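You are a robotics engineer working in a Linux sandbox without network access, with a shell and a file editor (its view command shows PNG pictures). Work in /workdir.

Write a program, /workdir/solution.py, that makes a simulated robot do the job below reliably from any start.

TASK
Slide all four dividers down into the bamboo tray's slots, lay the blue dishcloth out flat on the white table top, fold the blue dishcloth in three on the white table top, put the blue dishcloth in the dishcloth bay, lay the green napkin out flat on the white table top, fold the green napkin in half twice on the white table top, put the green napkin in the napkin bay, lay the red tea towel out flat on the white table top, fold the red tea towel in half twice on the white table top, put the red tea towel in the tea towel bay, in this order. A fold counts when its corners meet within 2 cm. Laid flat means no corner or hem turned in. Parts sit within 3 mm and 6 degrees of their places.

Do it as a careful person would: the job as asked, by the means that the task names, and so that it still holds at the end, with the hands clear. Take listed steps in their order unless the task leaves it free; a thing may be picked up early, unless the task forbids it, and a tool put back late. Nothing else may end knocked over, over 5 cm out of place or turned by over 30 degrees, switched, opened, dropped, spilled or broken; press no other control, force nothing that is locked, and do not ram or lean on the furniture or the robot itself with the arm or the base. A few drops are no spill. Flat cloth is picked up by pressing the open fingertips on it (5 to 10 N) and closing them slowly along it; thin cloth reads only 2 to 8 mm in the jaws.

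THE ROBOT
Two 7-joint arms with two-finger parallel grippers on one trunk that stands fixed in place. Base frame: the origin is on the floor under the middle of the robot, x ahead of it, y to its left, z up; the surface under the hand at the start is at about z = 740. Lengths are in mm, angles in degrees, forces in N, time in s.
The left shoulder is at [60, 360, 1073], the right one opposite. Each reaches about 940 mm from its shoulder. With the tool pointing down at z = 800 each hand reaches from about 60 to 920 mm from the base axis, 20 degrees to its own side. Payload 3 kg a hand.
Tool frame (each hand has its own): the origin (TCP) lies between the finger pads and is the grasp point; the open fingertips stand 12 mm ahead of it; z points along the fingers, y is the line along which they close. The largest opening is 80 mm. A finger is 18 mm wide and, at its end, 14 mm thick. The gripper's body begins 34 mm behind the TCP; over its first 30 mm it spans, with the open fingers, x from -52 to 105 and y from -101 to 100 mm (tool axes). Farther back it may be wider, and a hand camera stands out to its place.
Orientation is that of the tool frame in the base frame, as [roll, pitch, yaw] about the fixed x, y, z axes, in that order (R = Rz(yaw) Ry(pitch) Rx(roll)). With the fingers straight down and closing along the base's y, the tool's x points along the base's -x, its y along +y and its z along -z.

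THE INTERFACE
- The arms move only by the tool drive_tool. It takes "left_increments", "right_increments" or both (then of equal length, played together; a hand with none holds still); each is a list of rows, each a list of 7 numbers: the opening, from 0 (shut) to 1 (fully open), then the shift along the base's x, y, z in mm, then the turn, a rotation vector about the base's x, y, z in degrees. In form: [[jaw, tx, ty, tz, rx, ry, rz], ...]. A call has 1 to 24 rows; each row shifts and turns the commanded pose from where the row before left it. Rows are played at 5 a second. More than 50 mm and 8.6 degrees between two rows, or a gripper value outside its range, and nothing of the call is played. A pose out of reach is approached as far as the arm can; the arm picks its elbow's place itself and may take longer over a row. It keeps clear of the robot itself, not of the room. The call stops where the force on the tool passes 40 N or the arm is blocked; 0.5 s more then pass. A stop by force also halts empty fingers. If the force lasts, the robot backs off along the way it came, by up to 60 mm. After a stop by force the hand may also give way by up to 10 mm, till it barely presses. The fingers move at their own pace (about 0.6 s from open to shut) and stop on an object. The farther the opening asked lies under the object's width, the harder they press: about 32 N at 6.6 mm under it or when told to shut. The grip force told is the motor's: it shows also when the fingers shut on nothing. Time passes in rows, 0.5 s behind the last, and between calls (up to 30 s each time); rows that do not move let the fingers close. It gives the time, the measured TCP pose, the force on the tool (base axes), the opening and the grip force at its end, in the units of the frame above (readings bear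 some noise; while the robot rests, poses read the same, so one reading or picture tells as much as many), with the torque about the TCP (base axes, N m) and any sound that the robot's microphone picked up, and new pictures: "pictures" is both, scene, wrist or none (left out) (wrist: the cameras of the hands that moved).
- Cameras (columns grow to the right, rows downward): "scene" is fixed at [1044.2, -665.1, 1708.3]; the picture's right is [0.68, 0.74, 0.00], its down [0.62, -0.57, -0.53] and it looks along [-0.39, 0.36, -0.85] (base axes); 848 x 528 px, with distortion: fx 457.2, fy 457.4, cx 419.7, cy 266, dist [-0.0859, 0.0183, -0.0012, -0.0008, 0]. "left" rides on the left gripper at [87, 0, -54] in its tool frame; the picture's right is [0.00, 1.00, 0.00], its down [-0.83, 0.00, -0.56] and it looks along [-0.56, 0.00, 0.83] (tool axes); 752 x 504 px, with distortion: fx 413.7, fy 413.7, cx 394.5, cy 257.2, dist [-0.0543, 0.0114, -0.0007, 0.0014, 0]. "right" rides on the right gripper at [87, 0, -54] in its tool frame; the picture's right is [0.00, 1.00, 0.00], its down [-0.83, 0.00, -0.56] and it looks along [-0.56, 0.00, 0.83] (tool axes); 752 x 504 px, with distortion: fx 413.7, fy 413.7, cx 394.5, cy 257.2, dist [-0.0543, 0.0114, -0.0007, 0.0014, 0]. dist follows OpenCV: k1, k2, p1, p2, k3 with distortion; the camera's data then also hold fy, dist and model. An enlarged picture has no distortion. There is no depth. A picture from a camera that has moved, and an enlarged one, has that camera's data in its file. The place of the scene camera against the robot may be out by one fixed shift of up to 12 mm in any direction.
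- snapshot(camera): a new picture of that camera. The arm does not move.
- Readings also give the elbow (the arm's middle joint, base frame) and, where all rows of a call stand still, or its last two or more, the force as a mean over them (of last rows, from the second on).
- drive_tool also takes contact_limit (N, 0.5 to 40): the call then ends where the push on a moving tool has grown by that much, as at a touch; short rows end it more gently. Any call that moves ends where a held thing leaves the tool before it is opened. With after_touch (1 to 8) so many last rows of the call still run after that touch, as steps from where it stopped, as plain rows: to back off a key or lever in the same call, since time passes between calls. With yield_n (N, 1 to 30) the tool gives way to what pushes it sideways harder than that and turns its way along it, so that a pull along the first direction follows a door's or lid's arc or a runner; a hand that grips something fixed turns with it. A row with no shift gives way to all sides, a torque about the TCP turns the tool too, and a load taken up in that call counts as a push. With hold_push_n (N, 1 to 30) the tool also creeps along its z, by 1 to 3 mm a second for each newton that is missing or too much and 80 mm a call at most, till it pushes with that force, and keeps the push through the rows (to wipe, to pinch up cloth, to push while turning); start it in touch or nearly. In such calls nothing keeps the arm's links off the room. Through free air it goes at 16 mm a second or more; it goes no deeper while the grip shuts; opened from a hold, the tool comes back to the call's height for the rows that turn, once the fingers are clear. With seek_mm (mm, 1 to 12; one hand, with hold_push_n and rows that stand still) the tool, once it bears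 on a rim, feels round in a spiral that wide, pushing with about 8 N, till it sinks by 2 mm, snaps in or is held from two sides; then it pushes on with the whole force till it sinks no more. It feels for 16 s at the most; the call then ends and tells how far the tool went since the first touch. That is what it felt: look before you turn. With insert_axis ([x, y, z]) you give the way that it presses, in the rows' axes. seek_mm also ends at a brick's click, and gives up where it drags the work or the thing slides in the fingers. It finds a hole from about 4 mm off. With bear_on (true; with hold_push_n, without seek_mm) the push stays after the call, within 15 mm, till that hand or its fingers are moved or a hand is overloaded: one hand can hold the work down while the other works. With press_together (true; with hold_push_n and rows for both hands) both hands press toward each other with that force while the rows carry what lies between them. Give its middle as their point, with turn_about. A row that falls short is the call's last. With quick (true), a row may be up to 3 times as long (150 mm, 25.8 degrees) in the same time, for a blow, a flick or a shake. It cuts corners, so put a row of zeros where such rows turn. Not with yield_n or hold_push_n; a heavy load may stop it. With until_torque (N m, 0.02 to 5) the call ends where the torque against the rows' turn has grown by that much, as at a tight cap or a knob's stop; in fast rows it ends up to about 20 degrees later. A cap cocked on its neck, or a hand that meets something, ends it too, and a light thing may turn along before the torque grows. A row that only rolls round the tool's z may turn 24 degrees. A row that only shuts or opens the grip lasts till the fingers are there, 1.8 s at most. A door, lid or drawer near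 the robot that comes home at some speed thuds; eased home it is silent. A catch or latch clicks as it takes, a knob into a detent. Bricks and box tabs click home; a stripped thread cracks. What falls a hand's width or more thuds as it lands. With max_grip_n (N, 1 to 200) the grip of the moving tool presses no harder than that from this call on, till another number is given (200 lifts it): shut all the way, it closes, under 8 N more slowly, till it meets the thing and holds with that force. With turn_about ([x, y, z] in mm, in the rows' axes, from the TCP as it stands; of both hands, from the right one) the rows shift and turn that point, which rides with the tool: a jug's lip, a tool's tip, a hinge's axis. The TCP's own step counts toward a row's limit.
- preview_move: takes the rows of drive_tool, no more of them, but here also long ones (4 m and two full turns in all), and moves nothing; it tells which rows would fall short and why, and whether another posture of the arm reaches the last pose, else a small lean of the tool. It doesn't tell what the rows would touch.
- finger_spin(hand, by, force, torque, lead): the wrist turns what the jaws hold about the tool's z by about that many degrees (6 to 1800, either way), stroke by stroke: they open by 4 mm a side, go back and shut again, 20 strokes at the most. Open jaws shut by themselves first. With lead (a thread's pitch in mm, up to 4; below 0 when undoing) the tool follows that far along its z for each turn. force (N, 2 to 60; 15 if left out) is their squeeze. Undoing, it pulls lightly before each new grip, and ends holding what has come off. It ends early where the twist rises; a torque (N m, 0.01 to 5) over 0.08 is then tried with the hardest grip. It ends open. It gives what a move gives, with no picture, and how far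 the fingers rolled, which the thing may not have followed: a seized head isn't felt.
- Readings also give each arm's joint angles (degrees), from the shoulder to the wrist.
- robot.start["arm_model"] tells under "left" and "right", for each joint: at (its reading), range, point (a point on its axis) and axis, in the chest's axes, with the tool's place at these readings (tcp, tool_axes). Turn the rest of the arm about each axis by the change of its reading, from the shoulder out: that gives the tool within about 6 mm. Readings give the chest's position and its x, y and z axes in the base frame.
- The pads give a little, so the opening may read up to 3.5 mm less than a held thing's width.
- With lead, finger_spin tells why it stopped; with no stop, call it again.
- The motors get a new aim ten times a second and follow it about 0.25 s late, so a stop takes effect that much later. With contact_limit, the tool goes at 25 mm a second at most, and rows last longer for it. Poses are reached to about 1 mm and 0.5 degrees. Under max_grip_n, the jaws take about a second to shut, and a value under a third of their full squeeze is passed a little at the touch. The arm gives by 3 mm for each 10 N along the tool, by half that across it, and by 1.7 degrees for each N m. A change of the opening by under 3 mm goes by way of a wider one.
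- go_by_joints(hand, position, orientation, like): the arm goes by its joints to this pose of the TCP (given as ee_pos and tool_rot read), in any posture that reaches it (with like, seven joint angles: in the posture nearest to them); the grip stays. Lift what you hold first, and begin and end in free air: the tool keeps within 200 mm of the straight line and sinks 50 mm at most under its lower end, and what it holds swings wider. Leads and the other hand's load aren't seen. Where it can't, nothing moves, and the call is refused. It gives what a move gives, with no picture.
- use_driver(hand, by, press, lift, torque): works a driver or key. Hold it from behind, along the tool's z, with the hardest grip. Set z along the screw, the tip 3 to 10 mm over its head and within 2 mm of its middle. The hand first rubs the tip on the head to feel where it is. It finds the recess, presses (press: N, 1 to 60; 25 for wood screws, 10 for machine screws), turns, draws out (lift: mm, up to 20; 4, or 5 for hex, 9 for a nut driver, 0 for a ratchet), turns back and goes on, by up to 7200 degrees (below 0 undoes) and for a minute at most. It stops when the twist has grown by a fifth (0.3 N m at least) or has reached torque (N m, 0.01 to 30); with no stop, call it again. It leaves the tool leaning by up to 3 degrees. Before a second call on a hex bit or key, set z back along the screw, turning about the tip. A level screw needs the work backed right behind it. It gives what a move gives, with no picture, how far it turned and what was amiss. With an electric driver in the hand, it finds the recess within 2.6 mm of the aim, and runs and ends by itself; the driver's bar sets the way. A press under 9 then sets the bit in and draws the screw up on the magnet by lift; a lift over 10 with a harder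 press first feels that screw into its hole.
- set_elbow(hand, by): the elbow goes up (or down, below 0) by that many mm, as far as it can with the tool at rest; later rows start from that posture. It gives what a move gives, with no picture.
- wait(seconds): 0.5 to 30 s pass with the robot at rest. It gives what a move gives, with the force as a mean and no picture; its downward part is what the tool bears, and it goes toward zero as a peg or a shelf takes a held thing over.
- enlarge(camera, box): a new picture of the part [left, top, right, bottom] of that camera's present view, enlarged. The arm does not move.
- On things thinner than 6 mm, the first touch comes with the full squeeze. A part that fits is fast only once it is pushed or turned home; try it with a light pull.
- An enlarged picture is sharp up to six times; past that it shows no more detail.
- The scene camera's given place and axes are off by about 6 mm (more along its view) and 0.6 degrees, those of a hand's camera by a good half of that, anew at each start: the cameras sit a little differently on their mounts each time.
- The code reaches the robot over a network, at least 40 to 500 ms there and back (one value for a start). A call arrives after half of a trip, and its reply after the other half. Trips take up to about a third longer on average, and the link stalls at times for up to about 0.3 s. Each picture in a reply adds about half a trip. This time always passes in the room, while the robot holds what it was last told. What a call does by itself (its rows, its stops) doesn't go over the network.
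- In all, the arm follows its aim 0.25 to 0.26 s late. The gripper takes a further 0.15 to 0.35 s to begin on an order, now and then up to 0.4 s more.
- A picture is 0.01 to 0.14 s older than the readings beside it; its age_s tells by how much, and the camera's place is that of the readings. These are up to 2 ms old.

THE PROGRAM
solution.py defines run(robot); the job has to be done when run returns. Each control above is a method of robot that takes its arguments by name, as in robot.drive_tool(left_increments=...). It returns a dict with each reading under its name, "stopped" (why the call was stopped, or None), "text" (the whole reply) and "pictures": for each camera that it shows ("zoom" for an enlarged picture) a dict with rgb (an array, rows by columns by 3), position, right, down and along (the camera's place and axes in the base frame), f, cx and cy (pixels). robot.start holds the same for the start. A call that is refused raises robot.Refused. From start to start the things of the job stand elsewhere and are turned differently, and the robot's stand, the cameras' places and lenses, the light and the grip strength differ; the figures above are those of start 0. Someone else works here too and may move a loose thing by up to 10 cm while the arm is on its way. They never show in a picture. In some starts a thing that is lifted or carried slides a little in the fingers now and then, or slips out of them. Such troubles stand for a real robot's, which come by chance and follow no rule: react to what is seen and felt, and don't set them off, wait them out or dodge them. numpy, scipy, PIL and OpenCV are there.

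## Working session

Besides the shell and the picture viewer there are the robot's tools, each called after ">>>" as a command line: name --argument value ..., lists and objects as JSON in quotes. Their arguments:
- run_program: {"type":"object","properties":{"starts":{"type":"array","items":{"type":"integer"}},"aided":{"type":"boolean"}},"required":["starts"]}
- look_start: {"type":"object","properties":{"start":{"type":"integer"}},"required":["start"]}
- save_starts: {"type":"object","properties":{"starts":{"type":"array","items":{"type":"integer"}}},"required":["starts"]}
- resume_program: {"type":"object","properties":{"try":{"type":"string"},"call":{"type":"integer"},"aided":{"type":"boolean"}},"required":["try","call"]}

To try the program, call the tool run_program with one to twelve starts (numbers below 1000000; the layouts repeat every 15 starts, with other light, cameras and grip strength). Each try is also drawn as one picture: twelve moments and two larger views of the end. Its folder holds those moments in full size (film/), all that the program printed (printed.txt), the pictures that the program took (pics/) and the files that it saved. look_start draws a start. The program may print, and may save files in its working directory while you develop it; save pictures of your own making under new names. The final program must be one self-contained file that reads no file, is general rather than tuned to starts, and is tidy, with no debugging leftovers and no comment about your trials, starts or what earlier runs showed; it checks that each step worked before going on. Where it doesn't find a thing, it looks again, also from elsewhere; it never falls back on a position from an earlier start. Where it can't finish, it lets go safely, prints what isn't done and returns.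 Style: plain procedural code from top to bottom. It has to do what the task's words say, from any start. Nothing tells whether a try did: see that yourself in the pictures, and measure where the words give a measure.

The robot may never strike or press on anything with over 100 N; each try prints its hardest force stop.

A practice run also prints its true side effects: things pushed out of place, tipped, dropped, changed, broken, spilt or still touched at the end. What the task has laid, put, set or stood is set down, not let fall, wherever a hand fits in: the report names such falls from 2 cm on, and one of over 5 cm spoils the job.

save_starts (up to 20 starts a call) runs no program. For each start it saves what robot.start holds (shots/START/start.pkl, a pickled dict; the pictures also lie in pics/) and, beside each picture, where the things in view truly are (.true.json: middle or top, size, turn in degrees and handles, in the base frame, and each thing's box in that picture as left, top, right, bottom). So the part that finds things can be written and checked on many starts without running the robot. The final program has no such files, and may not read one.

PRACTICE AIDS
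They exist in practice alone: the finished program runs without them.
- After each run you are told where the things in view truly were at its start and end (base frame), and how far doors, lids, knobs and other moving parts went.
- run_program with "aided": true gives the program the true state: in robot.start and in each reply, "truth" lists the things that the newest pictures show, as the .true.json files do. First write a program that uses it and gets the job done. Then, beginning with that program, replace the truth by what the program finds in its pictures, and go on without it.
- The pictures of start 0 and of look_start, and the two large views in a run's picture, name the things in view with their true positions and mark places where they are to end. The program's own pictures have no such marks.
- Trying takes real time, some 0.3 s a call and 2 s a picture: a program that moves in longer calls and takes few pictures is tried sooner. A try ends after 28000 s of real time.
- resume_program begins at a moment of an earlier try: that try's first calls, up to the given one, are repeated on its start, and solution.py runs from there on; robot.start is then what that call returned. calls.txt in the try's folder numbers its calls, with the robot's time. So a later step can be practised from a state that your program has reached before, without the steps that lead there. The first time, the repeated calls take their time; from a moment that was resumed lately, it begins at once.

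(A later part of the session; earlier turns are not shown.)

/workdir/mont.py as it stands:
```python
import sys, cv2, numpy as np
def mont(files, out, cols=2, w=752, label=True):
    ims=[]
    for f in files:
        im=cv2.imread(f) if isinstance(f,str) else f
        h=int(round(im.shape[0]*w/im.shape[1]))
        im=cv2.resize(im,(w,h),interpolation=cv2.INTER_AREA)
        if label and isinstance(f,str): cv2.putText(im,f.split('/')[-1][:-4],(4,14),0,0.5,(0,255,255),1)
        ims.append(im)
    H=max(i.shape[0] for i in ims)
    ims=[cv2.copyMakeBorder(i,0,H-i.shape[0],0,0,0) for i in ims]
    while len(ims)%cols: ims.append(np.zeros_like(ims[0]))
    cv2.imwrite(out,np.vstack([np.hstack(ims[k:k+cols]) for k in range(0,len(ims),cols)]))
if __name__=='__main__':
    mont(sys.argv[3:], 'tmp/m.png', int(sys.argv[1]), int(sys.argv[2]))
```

```bash
cd /workdir; cat > tmp/sumry.py <<'E'
import sys, glob, re
for d in sorted(glob.glob('runs/%s_*'%sys.argv[1])):
    out=[]
    for l in open(d+'/notes.txt'):
        m=re.match(r'\[(\d+) (\d+)\] (.*)',l)
        if not m:
            if 'Error' in l: out.append('!!'+l.strip())
            continue
        t,s=m.group(2),m.group(3)
        if s.startswith('DIVIDERS'): out.append('DIV %s@%s'%(s.split()[1],t))
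        elif s.startswith('CLOTH'): out.append('\n   %s@%s:'%(s.split()[1],t))
        elif s.startswith('RESULT'): out.append('=> %s@%s'%(' '.join(s.split()[3:]),t))
        elif s.startswith('stretched'): out.append('S'+s.split()[2])
        elif s.startswith('covered'): out.append('c'+s.split()[1]+('' if 'True' in s else '!'))
        elif s.startswith('pinch'):
            v=re.findall(r"'(\w)\w+': \[(\d+), [\d.]+, ([-\d.]+)\]",s); out.append('('+','.join('%s%s'%(h,'' if g=='60' else g)+('x' if not 0.8<float(w)<40 else '') for h,g,w in v)+')')
        elif s.startswith('shot'):
            m=re.match(r'shot (\d+) (.*?) area',s)
            if not m: out.append('NONE'); continue
            tag=m.group(2)
            if '>' in tag: out.append('#%s[%s]'%(m.group(1),tag.split('> ')[1]))
            elif tag.startswith('draw'): out.append('#%sD%s'%(m.group(1),tag.split()[1]))
            elif tag.startswith('take'): out.append('#%sT%s'%(m.group(1),tag.split()[2]))
            elif tag.startswith('partner'): out.append('#%sP'%m.group(1))
            else: out.append('#%saside'%m.group(1))
        elif s.startswith('press_on missed'): out.append('MISS')
        elif s.startswith('short'): out.append('short')
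        elif s.startswith('crease'): out.append('crease')
    print(d.split('start')[1],' '.join(out))
E
python3 tmp/sumry.py 032
```

```text
108 DIV True@222 
   blue@245: #1aside (l70) #2T0.45 (l) #3P (r) S333 #4P (l42) S182 #5P (l) S333 #6P (r42) S174 #7P (r) S336 #8P (l) S334 #9P (l42) S173 #10P (l) S331 #11P (r) S178 #12P (r) S335 #13P (l) S333 #14P (l) S180 #15P (l) S336 #16P (r42x) #17P => None@708 (l70) 
   green@733: #18T0.22 (l) #19P (r) S332 #20P (r42) S181 c0.32 #21P (r) S334 #22P (r) S334 #23P (l) S306 #24P (l) S186 c0.1 #25P (l42) S305 #26P (r42) S284 #27P (r) S298 #28P (l42) S295 #29P (l42) S282 #30P (r) S176 c0.28 #31P (l42) => None@1167 (l70) 
   red@1192: #32T0.21 (l) #33P (r) S322 c0.97 #34D0.62 #35D0.94 #36T0.96 (l,r) S351 c1.0 #37D0.85 #38[flat] (l42,r42) #39[folded once] (l56,r56) #40[folded] crease #41[in its bay] => towel in its bay@1442
109 DIV True@163 
   blue@188: #1aside (l70) #2T0.48 (r) #3P (l) S333 #4P (l42) S198 c1.0 #5D0.75 #6D0.99 #7T0.99 (l,r) S186 #8P (r) S330 #9P #10T0.51 (l42,r42) S148 #11P (r) S309 #12P (l42) S313 #13P (l42) S320 #14P (l) S176 #15P (l) S334 #16P (r42) => None@653 short (r70) 
   green@683: #17T0.25 (l) #18P (r) S203 c0.0 #19P (l) S205 c0.0 #20P (l) S217 c0.2 #21P (l42) S208 c0.0 #22P (l42) S192 c0.0 #23P (l) S199 c0.0 #24P (l42) S190 c0.0 #25P (r42) S166 c0.0 #26P (r) S190 c0.02 #27P (l42) S177 c0.0 #28P (r42) S152 #29P => None@1120 (l70) 
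   red@1150: #30T0.19 (l) #31P (r) S401 #32P (l) S325 c1.0 #33D0.80 #34D1.00 #35[flat] (l42,r42) #36[folded once] (l56,r56) #37[crumpled] #38T0.29 (l42x,r42) #39T0.27 (l,r) S172 #40P (l) S174 #41P #42T0.25 (l) #43P (r) S351 c0.02 => towel None@1502
110 DIV None@432 short 
   blue@459: #1aside (l70) #2T0.47 (l) #3P (r) S334 #4P (l42) S187 #5P (l) S335 #6P (l42x) #7P (l42) S176 #8P (l) S188 #9P (r) S329 #10P #11T0.57 (l42x,r42) #12P (l) S197 #13P (r) S207 c0.16 #14P (r) S280 #15P (r42x) #16P (r42x) #17P => None@923 (l70) 
   green@948: #18T0.19 (l) #19P (r) S337 #20P (l42) S179 c0.18 #21P (l) S320 #22P (r42) S238 #23P (r) S187 c1.0 #24D0.67 #25D0.95 #26T0.95 (l,r) S205 c1.0 #27D0.66 #28D0.97 #29T0.97 (l,r) S197 c1.0 #30D0.65 #31D0.94 #32T0.96 (l,r) S203 c1.0 #33D0.73 #34D0.95 #35T0.95 => None@1381 short (l70)
111 DIV True@145 
   blue@168: #1aside (l70) #2T0.45 (l) #3P (r) S339 #4P (r42) S168 #5P (r) S326 #6P (l42) S167 #7P (l) S169 #8P (r) S321 #9P #10T0.61 (l42,r42) S170 c0.96 #11D0.63 #12T0.88 (l,r) S188 #13P (l) S333 #14P (r42) S170 #15P (r) S282 #16P (l) S288 => None@629 (l70) 
   green@654: #17T0.22 (l) #18P (r) S325 #19P (r42) S164 #20P (r) S327 #21P (l42) S212 c0.0 #22P (l42) S242 #23P (l) S179 #24P (r) S289 #25P (l) S277 #26P (l) S283 #27P (r42) S225 #28P (r) short S199 c0.62 #29P (l) S191 => None@1087 (l70) 
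   red@1120: #30T0.22 (l) #31P (r) S433 #32P (l) S193 #33P (r) S407 #34P (r) S301 #35P (l) S431 #36P (r) S324 c1.0 #37D0.86 #38[flat] (l42,r42) #39[folded once] (l56,r56) #40[crumpled] #41T0.30 (l42,r42) S180 c0.0 #42P (l42) => towel None@1502
112 DIV True@156 
   blue@179: #1aside (l70) #2T0.47 (l) #3P (r) S191 c0.98 #4D0.65 #5D0.98 #6T0.99 (l,r) S185 #7P (r) S330 #8P (l42x) #9P (l42) S323 #10P (l42) S170 #11P (l) S335 #12P (r42x) #13P (r42x) #14P (r42x) #15P #16T0.53 (l42) #17P (r) S328 #18P (l42) S175 #19P => None@640 (r70) 
   green@666: #20T0.25 (l) #21P (r) S336 #22P (l42) S177 #23P (l) S336 #24P (r42) S185 c1.0 #25D0.76 #26[flat] (l42,r42) #27[folded once] (l56,r56) #28[crumpled] #29T0.29 (r42) #30P (l) S306 #31P (r42) S309 #32P (r) S173 #33P (r) S317 #34P (l42) S303 #35P => None@1101 (l70) 
   red@1124: #36T0.23 (l) #37P (r) S428 #38P (l) S217 c1.0 #39D0.84 #40D0.94 #41[flat] (l42,r42) #42[crumpled] #43T0.50 (l42,r42x) #44P (r) S356 #45P (l) S434 #46P (r) S341 c1.0 #47D0.89 #48[flat] (l42,r42) #49[folded once] (l56,r56) #50[folded] => towel None@1500 short
113 DIV True@182 
   blue@203: #1aside (l70) #2T0.46 (r) #3P (l) S335 #4P (r42) S206 c0.94 #5D0.80 #6[flat] (l42,r42) #7[folded] (r80) #8[in its bay] => in its bay@389 
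   green@389: #9T0.21 (l70) #10P #11T0.27 (l) #12P (r) S336 #13P (r42) S203 c0.9 #14D0.68 #15T0.89 (l,r) S197 c1.0 #16D0.75 #17[flat] (l42,r42) #18[crumpled] #19T0.52 (l42,r42) S186 #20P (l) S219 c0.03 #21P (r) S223 c0.0 #22P (r42) S200 c0.07 #23P (r42) S168 #24P (r) S184 #25P => None@824 (r70) 
   red@858: #26T0.20 (l) #27P (r) S369 #28P (l) S384 #29P (r) S352 c0.53 #30P (l42) S320 c0.49 #31P (l42) S318 c0.2 #32P (l) S403 #33P (l) S331 c0.01 #34P (r42) S427 #35P (r) S301 #36P (r) S435 #37P (l) S312 c1.0 #38D0.79 => towel None@1290 short
114 DIV True@153 
   blue@174: #1aside (l70) #2T0.46 (l) #3P (r) S334 #4P (l42) S182 #5P (l) S332 #6P (l42) S176 #7P (l) S336 #8P (r) S178 #9P (r) S334 #10P (l42) S174 #11P (l) S335 #12P (r42) S173 #13P (r) S334 #14P (r) S182 #15P (r) S335 #16P => None@634 (l70) 
   green@662: #17T0.25 (l) #18P (r) S236 c0.51 #19P (r42) S226 c0.5 #20P (r) S334 #21P (r42) S185 c1.0 #22D0.72 #23[flat] (l42,r42) #24[folded once] (l56,r56) #25[folded] crease #26[crumpled] #27T0.28 (r70) #28P (l) S169 #29P (r) S169 #30P (r) S248 #31P (l) => None@1096 (l70) 
   red@1125: #32T0.20 (l) #33P (r) S313 c0.3 #34P (l42) S435 #35P (l) S325 c0.38 #36P (r) S336 c0.5 #37P (r) S343 c0.54 #38P (r) S379 #39P (r) S361 #40P (l) S434 #41P (r) S428 #42P (lx) #43P (l) => towel None@1502
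115 DIV True@148 
   blue@170: #1aside (l70) #2T0.45 (l) #3P (r) S218 c1.0 #4D0.77 #5[flat] (l42x,r42) #6[crumpled] #7T0.94 (l,r) S186 #8P (l) S333 #9P (r) S169 #10P (r) S333 #11P (l42) S194 c1.0 #12D0.60 #13T0.61 (r) #14P (l) S336 #15P (r42) S179 #16P (r) S335 #17P (l) short S177 => None@630 (l70) 
   green@662: #18T0.23 (l) #19P (r) S218 c0.54 #20P (l42x) #21P (l42) S224 c0.48 #22P (l) S248 #23P (l) S233 c0.44 #24P (r42) S204 c0.82 #25T0.24 (r) #26P (l) S198 c0.04 #27P (l42) S175 #28P (l) S335 #29P (r) S184 #30P (r) S310 => None@1095 short (l70) 
   red@1124: #31T0.20 (l) #32P (r) S389 #33P (l) S351 c0.66 #34P (l) S436 #35P (l) S432 #36P (l) S192 #37P (r) S366 #38P (r) S284 #39P (l) S413 #40P (r) S416 #41P (r) S314 c1.0 #42D0.81 => towel None@1502 short
116 DIV True@176 
   blue@198: #1aside (l70) #2T0.45 (l) #3P (r) S335 #4P (l42) S188 c1.0 #5D0.74 #6D0.95 #7T0.95 (l,r) S188 #8P (l) S334 #9P (r42x) #10P (r42x) #11P (r42) S318 #12P (r) S173 #13P (r) S335 #14P (l42x) #15P (l42) S328 #16P (l) S177 short short #17P (l) short S337 #18P #19T0.49 => None@660 short (l70) 
   green@689: #20T0.21 (l) #21P (r) S217 c1.0 #22D0.88 #23D1.02 #24T1.02 (l,r) S209 c1.0 #25D0.79 #26D1.00 #27T1.00 (l,r) S205 c1.0 #28D0.80 #29D1.01 #30T0.99 (l,r) S196 c1.0 #31D0.78 #32D1.00 #33T0.99 (l,r) S227 c1.0 #34D0.80 #35D1.00 #36T1.00 (l,r) S215 c1.0 #37D0.79 #38D1.00 #39T1.00 => None@1122 (l70) 
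   red@1142: #40T0.24 (l) #41P (r) S335 c1.0 #42D0.84 #43[flat] (l42,r42) #44[folded once] (l56,r56) #45[crumpled] #46T0.35 (l42) #47P (r) S431 #48P (l) S225 c1.0 #49D0.74 #50T0.74 (l) #51P (r) S437 #52P (l) S433 #53P (l) S210 => towel None@1505 short
117 DIV True@202 
   blue@226: #1aside (l70) #2T0.48 (r) #3P (l) S334 #4P (r42x) #5P (r42) S175 #6P (r) S334 #7P (l42) S179 #8P (l) S333 #9P (r) S175 #10P (r) S330 #11P (l42x) #12P (l42) S300 #13P (l) S170 #14P (l) S333 #15P (r42x) #16P (r42x) => None@685 (r70) 
   green@708: #17T0.21 (l70) #18P #19T0.20 (l) #20P (r) S273 #21P (l) S173 #22P (l) S332 #23P (r42) S178 #24P (r) S334 #25P (l) S175 #26P (l) S335 #27P (r42) S168 #28P (r) S335 #29P (l42) S315 #30P => None@1145 (r70) 
   red@1174: #31T0.19 (l) #32P (r) S434 #33P (l) S321 c1.0 #34D0.83 #35[flat] (l42,r42) #36[crumpled] #37T0.51 (l42x,r42) #38P (l) S310 c0.25 #39P (r42) S344 c0.48 #40P (r) S334 c0.22 #41P (r42) S339 c0.31 #42P => towel None@1503
118 DIV True@130 
   blue@151: #1aside (l70) #2T0.45 (l) #3P (r) S335 #4P (l42) S186 #5P (l) S177 #6P (r) S324 #7P (l42) S192 c1.0 #8D0.72 #9[flat] (l42,r42) #10[folded] (r80) #11[in its bay] => in its bay@431 
   green@431: #12T0.26 (l) #13P (r) S336 #14P (l42) S177 #15P (l) S335 #16P (r42) S321 #17P (r42) S321 #18P (r) S177 #19P (r) S334 #20P (l42) S191 c0.97 #21T0.55 (r) #22P (l) S332 #23P (l42x) #24P (l42x) #25P (l42) S176 c0.9 #26T0.52 (r) => None@870 (l70) 
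   red@897: #27T0.23 (l) #28P (r) S433 #29P (r) S218 c1.0 #30D0.84 #31D1.02 #32[flat] (l42,r42) #33[folded once] (l56,r56) #34[crumpled] #35T0.34 (l42,r42) S179 c0.12 #36P (r42) S342 #37P (l) S434 #38P (r) S326 c1.0 #39D0.83 #40[flat] (l42,r42) #41[folded once] (l56,r56) #42[crumpled] #43T0.28 (l42,r42x) #44P (r) S334 => towel None@1327 short
119 DIV True@236 
   blue@261: #1aside (l70) #2T0.45 (l) #3P (r) S333 #4P (r42) S167 #5P (r) S333 #6P (l42) S173 #7P (l) S211 c0.0 #8P (l) S203 c0.0 #9P (l42) S197 c0.0 #10P (l42) S195 c0.0 #11P #12T0.29 (l) #13P (r) S331 #14P (l42) S171 #15P (l) S334 => None@724 short (l70) 
   green@758: #16T0.15 (l) #17P (r) S193 c0.17 #18P (l42) S189 c0.07 #19P (l) S206 c0.0 #20P (l42) S248 #21P (l) S215 c0.37 #22P (r) S234 c0.1 #23P (r42) S187 c1.0 #24D0.66 #25D0.94 #26T0.96 (l,r) S187 #27P (r) S329 #28P => None@1190 (l70) 
   red@1221: #29T0.14 (l) #30P (r) S365 #31P (l) S359 c0.58 #32P (l) S349 c0.38 #33P (l42) S355 #34P (l) S333 c0.08 #35P (r) S335 c0.03 #36P => towel None@1503
```

```bash
cd /workdir; sed -n '/CLOTH blue/,/RESULT/p' runs/032_start109/notes.txt | cut -c1-200; python3 mont.py 5 400 runs/032_start109/r0[2-9].png runs/032_start109/r1[0-6].png
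```

```text
[85 188] CLOTH blue dishcloth
[87 194] shot 1 aside green napkin area 21562 at [811.7 184.9] [134.5 249.9 134.5 249.9] [67.3 76. ]
[91 208] pinch {'left': [70, 753.9, 5.4]}
[98 224] shot 2 take False 0.48 area 29900 at [533.8 219. ] [213.9 223.2 178.6 104.3] [19.7 22.3]
[102 237] pinch {'right': [60, 754.5, 6.4]}
[106 252] shot 3 partner False 0.91 area 37981 at [687.7  46.1] [212.3 443.  237.4 114.8] [31.1 81.8]
[110 261] pinch {'left': [60, 755.0, 4.9]}
[113 267] stretched 307 333 [4.8, 5.1] 
[117 278] shot 4 partner True 0.73 area 31296 at [720.2  33.2] [172.6 367.1 172.6 367.1] [ 85.5 127.9]
[121 293] pinch {'left': [42, 759.1, 6.5]}
[124 300] stretched 187 198 [3.0, 5.0] stopped in row 5 (right hand): the force on the tool changed by as muc
[126 305] covered 1.0 True
[128 305] watch held 1 [3.0, 5.0]
[131 313] shot 5 draw 0.75 area 46563 at [548.6  64.9] [192.7 247.4 191.1 241.4] [12.7 18.1]
[131 313] unwind left [-73.9, 29.6, 120.7, 131.4, -64.5, 55.8, -100.1]
[136 329] drawn {'left': array([139.3,   2. ,   0. ]), 'right': array([139.5,  -2. ,   0. ])} None
[138 334] shot 6 draw 0.99 area 61746 at [653.5  65.8] [249.5 248.5 249.3 246.9] [ 8.2 11.8]
[142 344] drawn {'left': array([20.,  8.,  0.]), 'right': array([20., -8.,  0.])} None
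[144 349] shot 7 take False 0.99 area 62033 at [670.5  66. ] [249.5 250.9 250.1 246.9] [ 8.1 10.9]
[148 362] pinch {'left': [60, 754.5, 4.6], 'right': [60, 753.9, 4.9]}
[151 369] stretched 202 186 [4.1, 4.6] stopped in row 3 (left hand): the force on the tool changed by as much
[155 380] shot 8 partner False 0.68 area 47314 at [695.2  60.8] [205.3 221.7 200.2 253.6] [17.2 11.1]
[159 391] pinch {'right': [60, 755.2, 4.7]}
[162 400] stretched 245 330 [4.1, 4.5] stopped in row 11 (left hand): the force on the tool changed by as muc
[166 410] shot 9 partner True 0.55 area 29837 at [751.4  74.1] [143.7 328.9 185.1 135.4] [28.7 20. ]
[170 419] shot 10 take True 0.51 area 31973 at [750.4  87.5] [174.9 358.1 203.3  95.4] [33.1 29.3]
[174 436] pinch {'left': [42, 756.9, 6.4], 'right': [42, 758.5, 7.9]}
[177 444] stretched 159 148 [3.4, 7.1] stopped in row 3 (right hand): the force on the tool changed by as muc
[181 455] shot 11 partner False 0.13 area 21686 at [707.3  53.3] [191.8 192.2 191.8 192.2] [ 77.2 108.9]
[185 471] pinch {'right': [60, 754.3, 3.8]}
[188 481] stretched 202 309 [3.3, 3.2] stopped in row 14 (left hand): the force on the tool changed by as muc
[192 492] shot 12 partner True 0.98 area 29629 at [724.  34.] [168.9 351.5 168.9 351.5] [ 84.5 122.5]
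[192 492] unwind left [-78.9, 50.8, 117.6, 135.4, -77.7, 65.0, -107.7]
[197 510] pinch {'left': [42, 757.4, 7.0]}
[200 516] stretched 275 313 [6.3, 3.6] stopped in row 8 (right hand): the force on the tool changed by as muc
[204 527] shot 13 partner True 0.78 area 30976 at [723.3  33.3] [173.2 353.  173.2 353. ] [ 86.6 123. ]
[208 541] pinch {'left': [42, 755.5, 6.2]}
[211 548] stretched 276 320 [5.4, 3.2] stopped in row 8 (left hand): the force on the tool changed by as much
[215 560] shot 14 partner False 0.63 area 34276 at [794.2  26.9] [248.8 247.3 248.8 247.3] [112.4 159. ]
[219 574] pinch {'left': [60, 754.6, 5.0]}
[222 580] stretched 178 176 [4.4, 3.3] stopped in row 3 (left hand): the force on the tool changed by as much
[226 592] shot 15 partner False 0.50 area 49132 at [685.7  43.2] [229.6 197.1 211.4 255.4] [21.9 13.4]
[226 592] unwind left [-87.0, 59.6, 119.3, 139.7, -80.7, 67.2, -113.3]
[231 608] pinch {'left': [60, 754.5, 4.5]}
[234 616] stretched 258 334 [4.3, 3.0] 
[238 628] shot 16 partner True 0.83 area 34198 at [805.3  79.3] [257.4 240.6 257.4 240.6] [114.4 159.6]
[238 628] unwind right [-43.2, -32.7, 73.4, 129.9, 22.7, 31.8, -160.4]
[243 647] pinch {'right': [42, 758.7, 5.9]}
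[245 653] CAPPED
[245 653] RESULT blue dishcloth None
```

View /workdir/tmp/m.png

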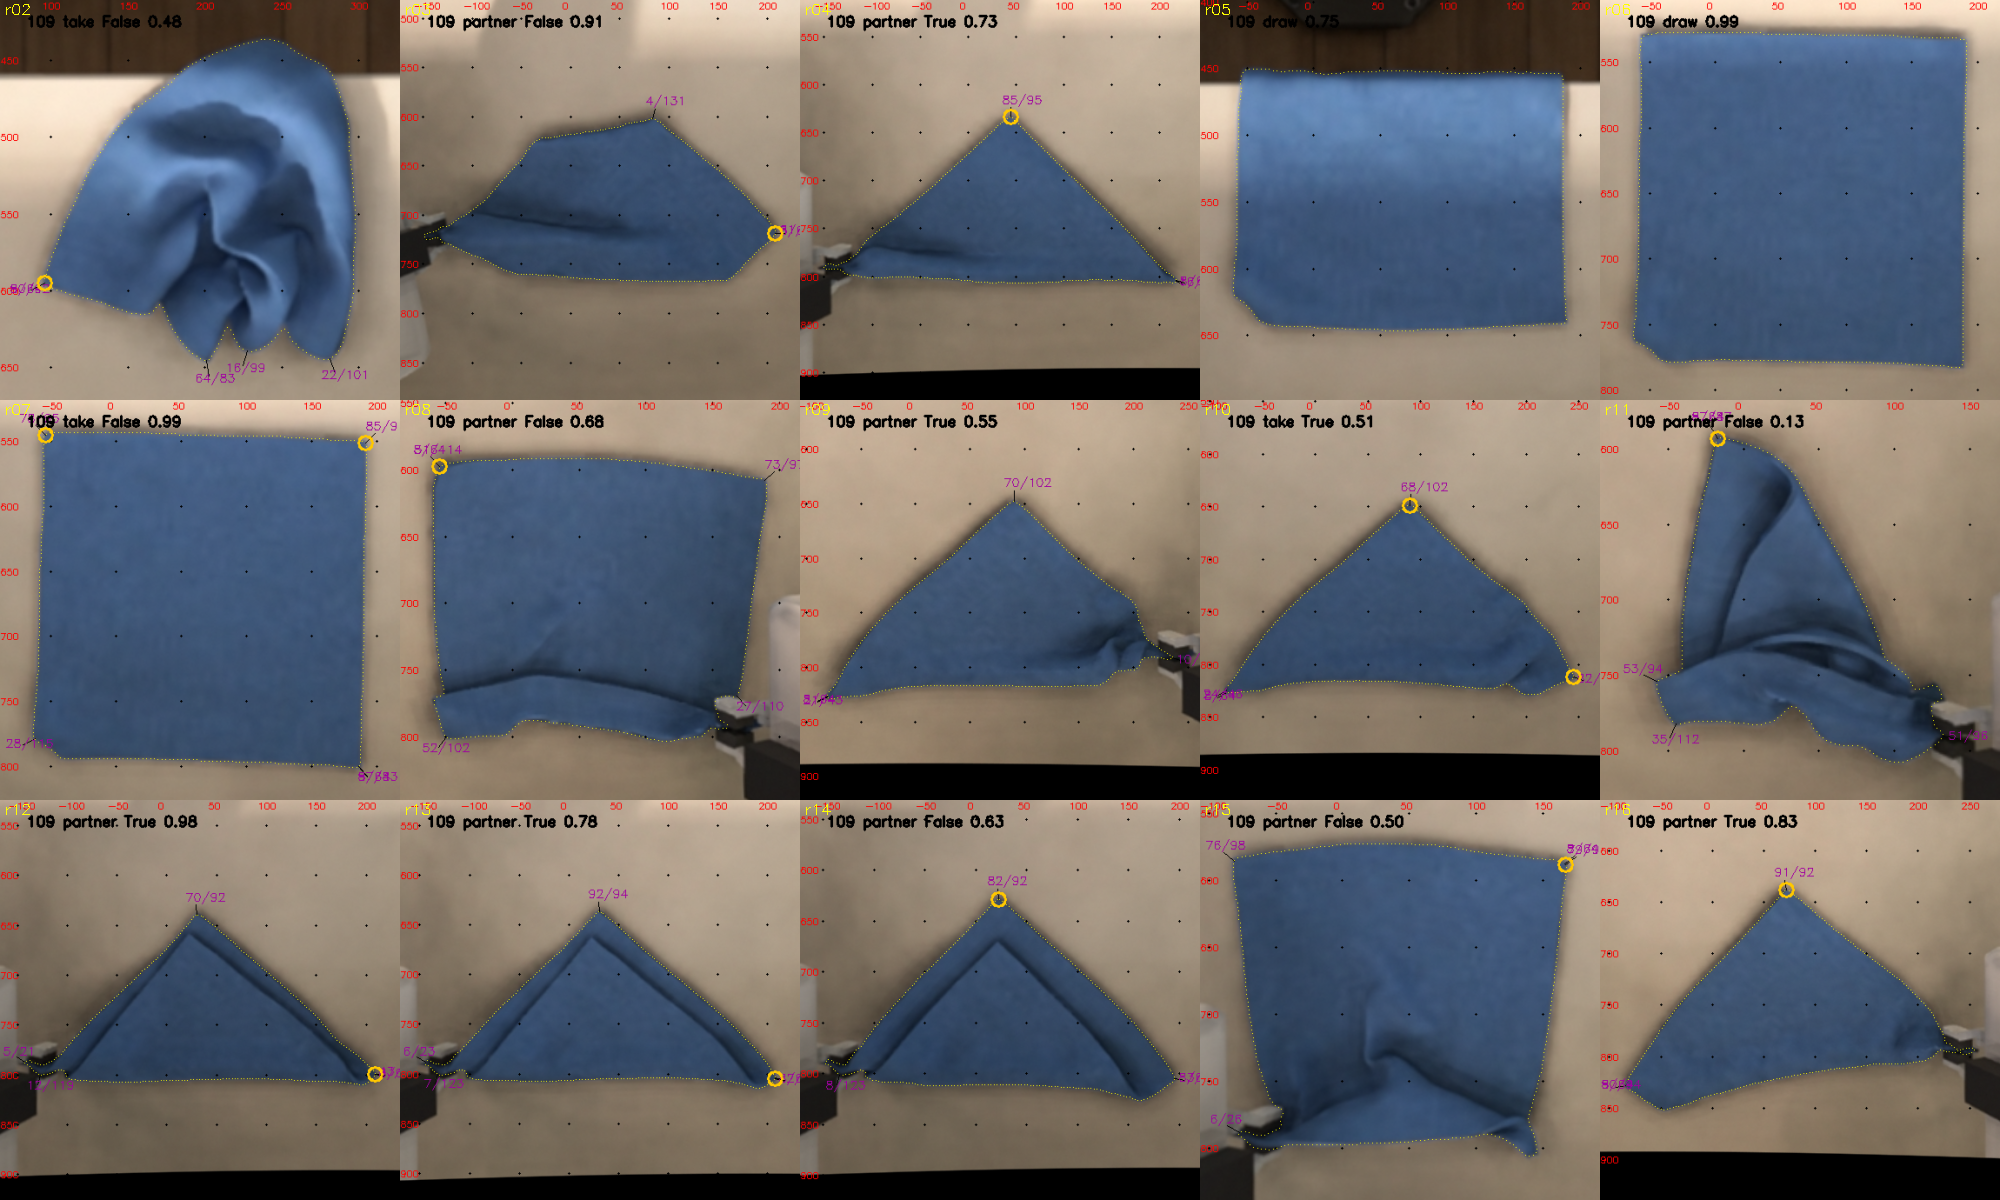

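```bash
cd /workdir; grep -h -E "shot [0-9]+ (flat|folded|folded once) >" runs/032_*/notes.txt | cut -c1-170; python3 mont.py 6 330 $(for d in runs/032_*; do grep -E "shot [0-9]+ (flat|folded|folded once) >" $d/notes.txt | awk -v d=$d '{printf "%s/f%02d.png\n", d, $4}'; done)
```

```text
[559 1369] shot 39 flat > folded once area 49124 at [669.3  64.9] [375.8 129.6 374.7 133. ] [4.8 6.8]
[571 1398] shot 40 folded once > folded area 25180 at [654.5  51. ] [192.9 124.4 186.9 143.9] [6.5 9.7]
[589 1442] shot 41 folded > in its bay area 25111 at [ 752.7 -463.7] [130.5 186.7 139.7 185.7] [5.2 5.7]
[485 1308] shot 36 flat > folded once area 49295 at [670.   62.8] [380.7 130.7 373.8 130.7] [ 8.1 11. ]
[498 1345] shot 37 folded once > crumpled area 27954 at [653.9  51.3] [199.2 126.  194.5 167.2] [18.9 24.9]
[514 1411] shot 39 flat > folded once area 50816 at [667.   67.9] [133.3 380.7 133.1 380.4] [4.9 4.3]
[526 1441] shot 40 folded once > crumpled area 28779 at [641.7  57. ] [188.4 131.8 212.8 162.4] [18.  30.6]
[345 880] shot 27 flat > folded once area 30910 at [666.   18.1] [121.3 250.7 123.8 253.6] [2.7 1.8]
[357 907] shot 28 folded once > crumpled area 18182 at [679.7  -6.3] [150.7 139.6 121.8 136. ] [18.  15.2]
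[497 1278] shot 42 flat > crumpled area 48579 at [671.9  16. ] [380.3 131.6 368.9 131. ] [10.5 14.7]
[562 1460] shot 49 flat > folded once area 47683 at [666.9  17.3] [131.6 375.1 125.2 370.4] [6.4 5.7]
[574 1489] shot 50 folded once > folded area 24711 at [650.    1.1] [191.3 127.8 182.2 139.9] [ 7.4 11.2]
[165 358] shot 7 flat > folded area 22714 at [573.2 -68.6] [ 86.3 263.   91.8 253.2] [4.4 5.4]
[177 389] shot 8 folded > in its bay area 23076 at [ 575.2 -571.1] [ 77.6 263.9  97.8 264.5] [5.7 7.4]
[264 616] shot 18 flat > crumpled area 32571 at [666.4 -35.1] [124.9 265.5 128.4 252.5] [ 9.3 10.3]
[344 888] shot 24 flat > folded once area 31597 at [667.8  65.8] [250.6 126.7 251.5 125.4] [2.5 1.8]
[356 921] shot 25 folded once > folded area 16839 at [680.2  46. ] [128.7 123.1 133.6 137.6] [10.2 10.5]
[369 957] shot 26 folded > crumpled area 17759 at [ 720.1 -452.2] [120.1 130.1 142.7 147.4] [10.2 12.7]
[125 306] shot 6 flat > crumpled area 59204 at [663.9  79.4] [239.9 242.1 242.6 250.3] [4.3 6.6]
[513 1252] shot 44 flat > folded once area 49548 at [667.3  63.5] [377.9 129.  378.  133.8] [5.  6.7]
[525 1286] shot 45 folded once > crumpled area 34227 at [648.9  71.3] [182.8 117.7 245.6 235.5] [24.7 19.5]
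[480 1319] shot 36 flat > crumpled area 49676 at [670.3 -36.8] [382.2 131.4 376.7 130.4] [5.4 7.3]
[173 399] shot 10 flat > folded area 21610 at [576.1  63. ] [ 89.5 259.1  81.  250. ] [6.6 7.8]
[185 431] shot 11 folded > in its bay area 22144 at [ 581.8 -463.9] [ 85.5 260.1  85.4 266.2] [ 8.2 13.1]
[419 1046] shot 33 flat > folded once area 48349 at [669.6  65.6] [131.3 380.2 133.4 360.6] [6.6 9.7]
[432 1082] shot 34 folded once > crumpled area 32869 at [645.4  46.9] [201.6 141.1 203.2 219.5] [37.8 47.8]
[500 1247] shot 41 flat > folded once area 49184 at [667.7  65.8] [130.5 376.5 131.9 370.1] [6.6 4. ]
[512 1276] shot 42 folded once > crumpled area 27602 at [641.3  53.7] [208.4 131.2 194.2 152.3] [18.5 26.2]
```

View /workdir/tmp/m.png

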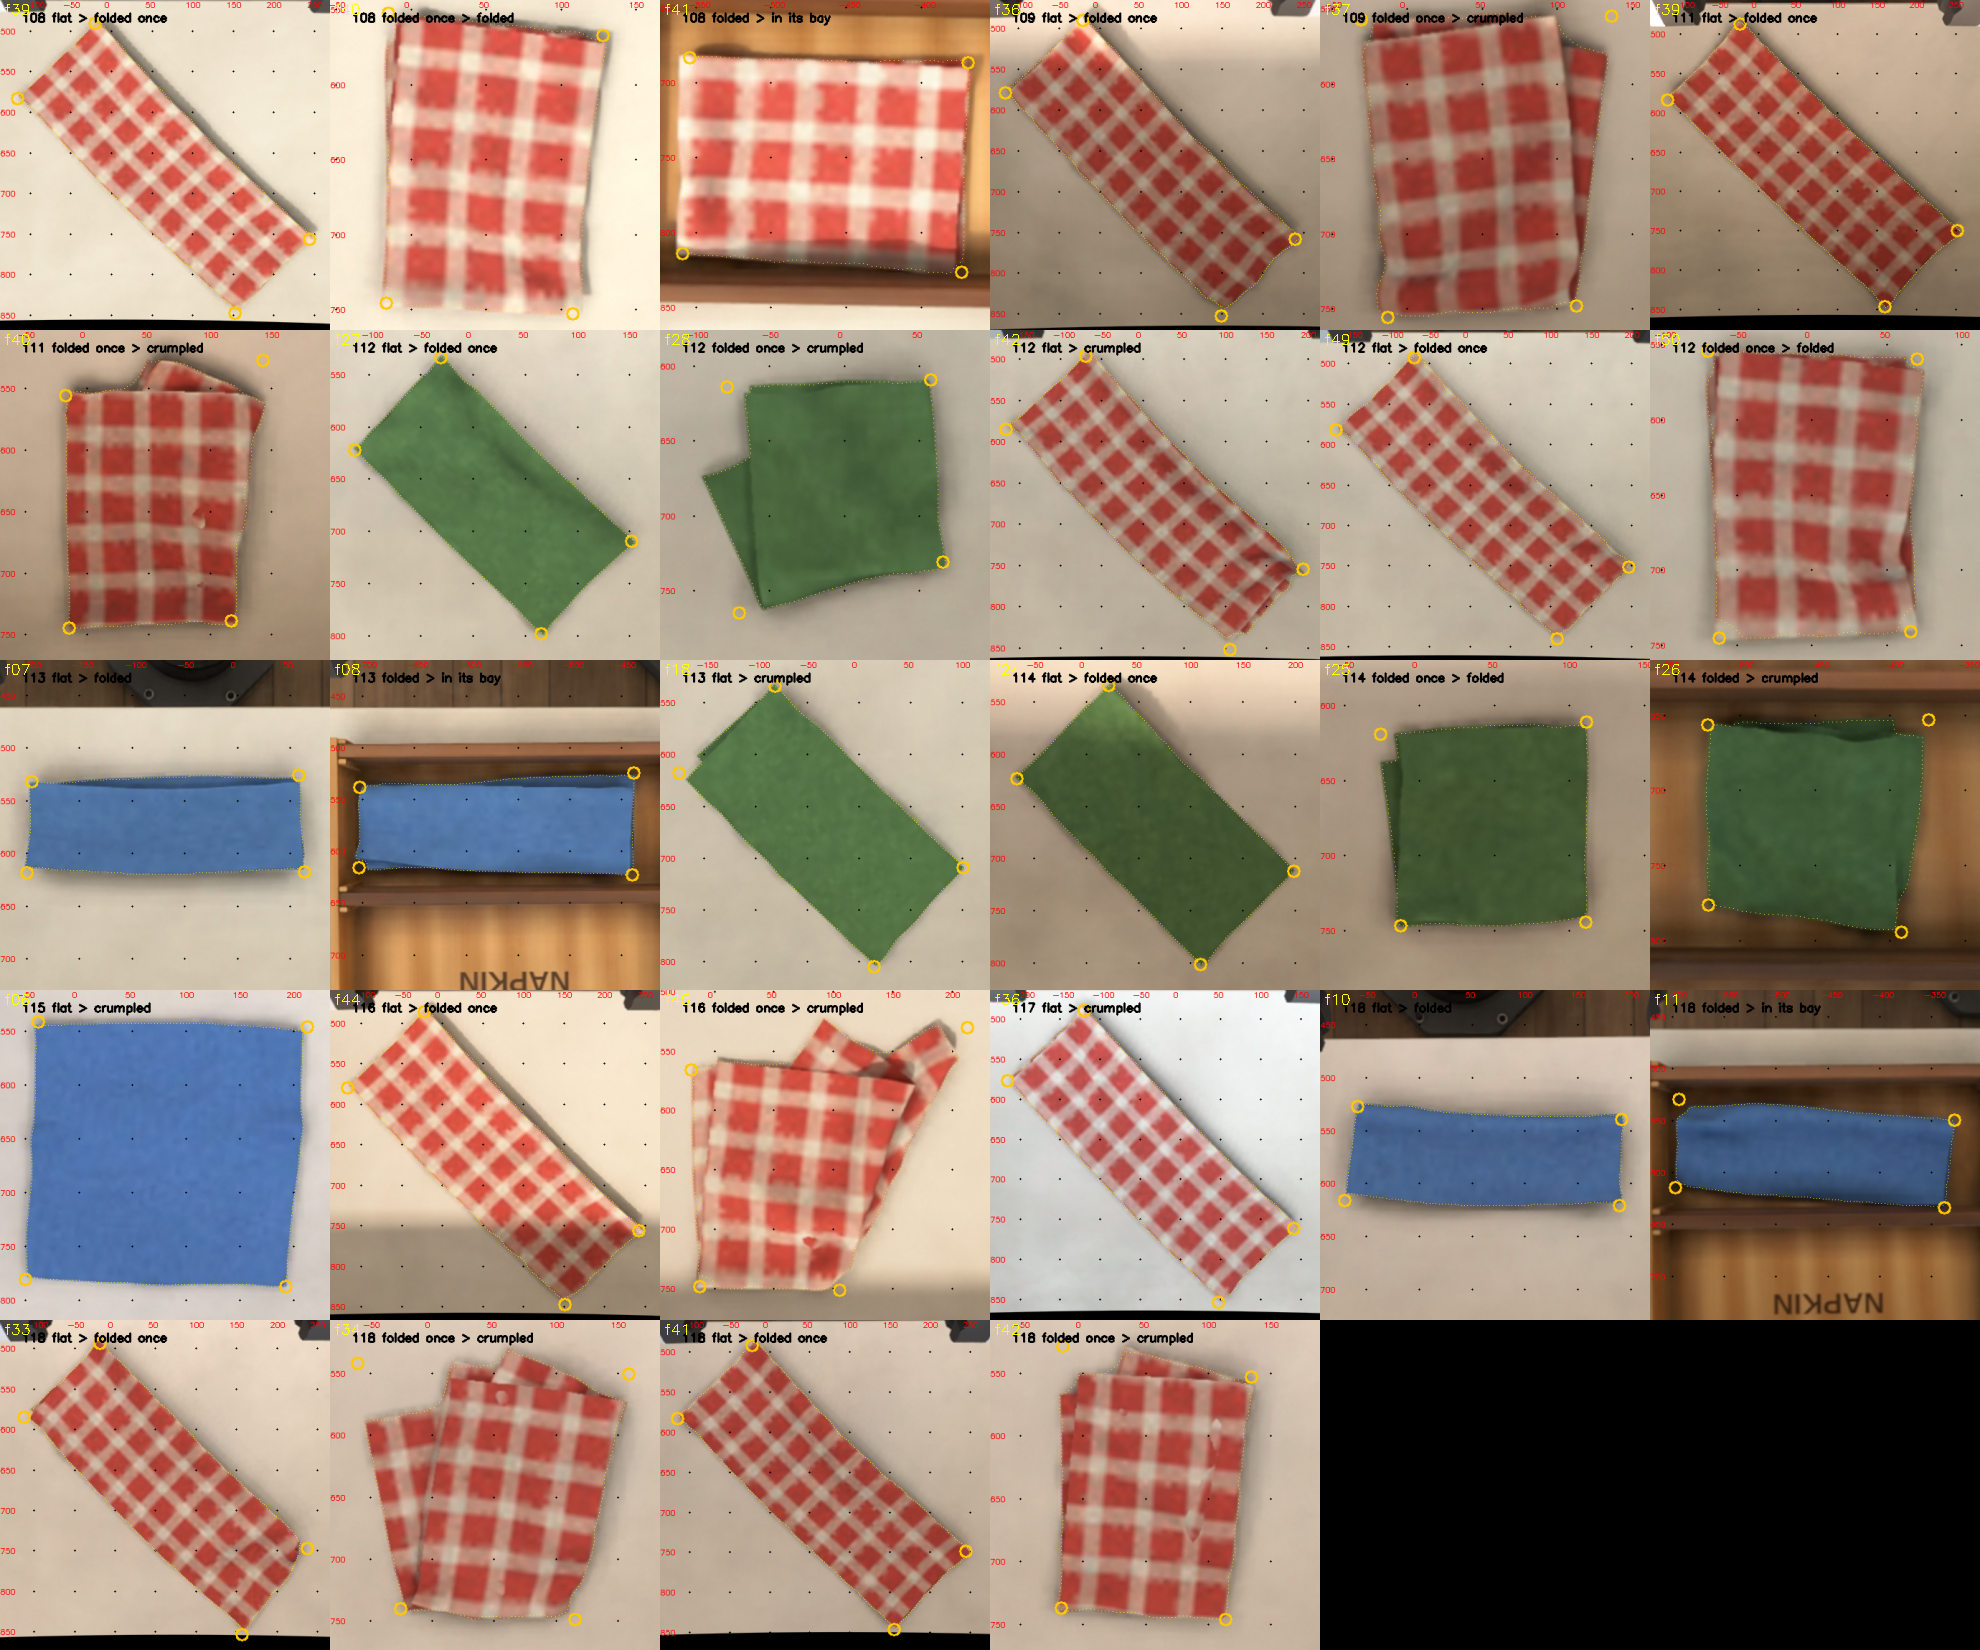

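```bash
cd /workdir; files=""; for d in runs/032_*; do for n in $(grep -A1 "watch lifted" $d/notes.txt | grep watch | awk '{print $5}'); do files="$files $(printf "%s/z%02d.png" $d $n)"; done; done; echo $files; grep -B1 -A2 "watch lifted" runs/032_*/notes.txt | cut -c1-190;  python3 mont.py 4 500 $files
```

```text
runs/032_start108/z07.png runs/032_start108/z08.png runs/032_start109/z14.png runs/032_start109/z15.png runs/032_start111/z06.png runs/032_start111/z07.png runs/032_start112/z04.png runs/032_start112/z05.png runs/032_start112/z10.png runs/032_start112/z11.png runs/032_start114/z05.png runs/032_start114/z06.png runs/032_start116/z10.png runs/032_start116/z11.png runs/032_start118/z08.png runs/032_start118/z09.png runs/032_start118/z13.png runs/032_start118/z14.png
runs/032_start108/notes.txt-[563 1380] pinch {'left': [56, 756.3, 3.6], 'right': [56, 756.5, 4.5]}
runs/032_start108/notes.txt:[565 1384] watch lifted 7 [3.7, 4.5]
runs/032_start108/notes.txt-[568 1391] watch down 8 [3.7, 4.5]
runs/032_start108/notes.txt-[571 1398] shot 40 folded once > folded area 25180 at [654.5  51. ] [192.9 124.4 186.9 143.9] [6.5 9.7]
--
runs/032_start109/notes.txt-[490 1324] pinch {'left': [56, 756.3, 4.3], 'right': [56, 756.3, 4.5]}
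runs/032_start109/notes.txt:[492 1328] watch lifted 14 [4.2, 4.5]
runs/032_start109/notes.txt-[495 1338] watch down 15 [4.3, 4.8]
runs/032_start109/notes.txt-[498 1345] shot 37 folded once > crumpled area 27954 at [653.9  51.3] [199.2 126.  194.5 167.2] [18.9 24.9]
--
runs/032_start111/notes.txt-[518 1422] pinch {'left': [56, 756.3, 3.6], 'right': [56, 756.4, 11.2]}
runs/032_start111/notes.txt:[520 1426] watch lifted 6 [3.6, 10.1]
runs/032_start111/notes.txt-[523 1434] watch down 7 [3.6, 10.1]
runs/032_start111/notes.txt-[526 1441] shot 40 folded once > crumpled area 28779 at [641.7  57. ] [188.4 131.8 212.8 162.4] [18.  30.6]
--
runs/032_start112/notes.txt-[349 890] pinch {'left': [56, 756.1, 2.5], 'right': [56, 755.6, 2.6]}
runs/032_start112/notes.txt:[351 893] watch lifted 4 [2.4, 2.6]
runs/032_start112/notes.txt-[354 900] watch down 5 [2.5, 2.6]
runs/032_start112/notes.txt-[357 907] shot 28 folded once > crumpled area 18182 at [679.7  -6.3] [150.7 139.6 121.8 136. ] [18.  15.2]
--
runs/032_start112/notes.txt-[566 1471] pinch {'left': [56, 756.3, 3.6], 'right': [56, 757.7, 7.4]}
runs/032_start112/notes.txt:[568 1475] watch lifted 10 [3.6, 4.2]
runs/032_start112/notes.txt-[571 1483] watch down 11 [4.0, 4.2]
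runs/032_start112/notes.txt-[574 1489] shot 50 folded once > folded area 24711 at [650.    1.1] [191.3 127.8 182.2 139.9] [ 7.4 11.2]
--
runs/032_start114/notes.txt-[348 904] pinch {'left': [56, 755.9, 2.4], 'right': [56, 755.6, 3.8]}
runs/032_start114/notes.txt:[350 907] watch lifted 5 [2.4, 3.5]
runs/032_start114/notes.txt-[353 914] watch down 6 [2.4, 3.6]
runs/032_start114/notes.txt-[356 921] shot 25 folded once > folded area 16839 at [680.2  46. ] [128.7 123.1 133.6 137.6] [10.2 10.5]
--
runs/032_start116/notes.txt-[517 1267] pinch {'left': [56, 756.2, 4.5], 'right': [56, 756.4, 2.8]}
runs/032_start116/notes.txt:[519 1271] watch lifted 10 [3.1, 2.8]
runs/032_start116/notes.txt-[522 1279] watch down 11 [4.1, 2.8]
runs/032_start116/notes.txt-[525 1286] shot 45 folded once > crumpled area 34227 at [648.9  71.3] [182.8 117.7 245.6 235.5] [24.7 19.5]
--
runs/032_start118/notes.txt-[424 1063] pinch {'left': [56, 756.4, 4.2], 'right': [56, 756.3, 2.7]}
runs/032_start118/notes.txt:[426 1067] watch lifted 8 [4.1, 2.8]
runs/032_start118/notes.txt-[429 1074] watch down 9 [4.5, 2.8]
runs/032_start118/notes.txt-[432 1082] shot 34 folded once > crumpled area 32869 at [645.4  46.9] [201.6 141.1 203.2 219.5] [37.8 47.8]
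--
runs/032_start118/notes.txt-[504 1258] pinch {'left': [56, 756.5, 3.9], 'right': [56, 756.3, 12.1]}
runs/032_start118/notes.txt:[506 1262] watch lifted 13 [3.3, 11.6]
runs/032_start118/notes.txt-[509 1270] watch down 14 [3.3, 11.6]
runs/032_start118/notes.txt-[512 1276] shot 42 folded once > crumpled area 27602 at [641.3  53.7] [208.4 131.2 194.2 152.3] [18.5 26.2]
```

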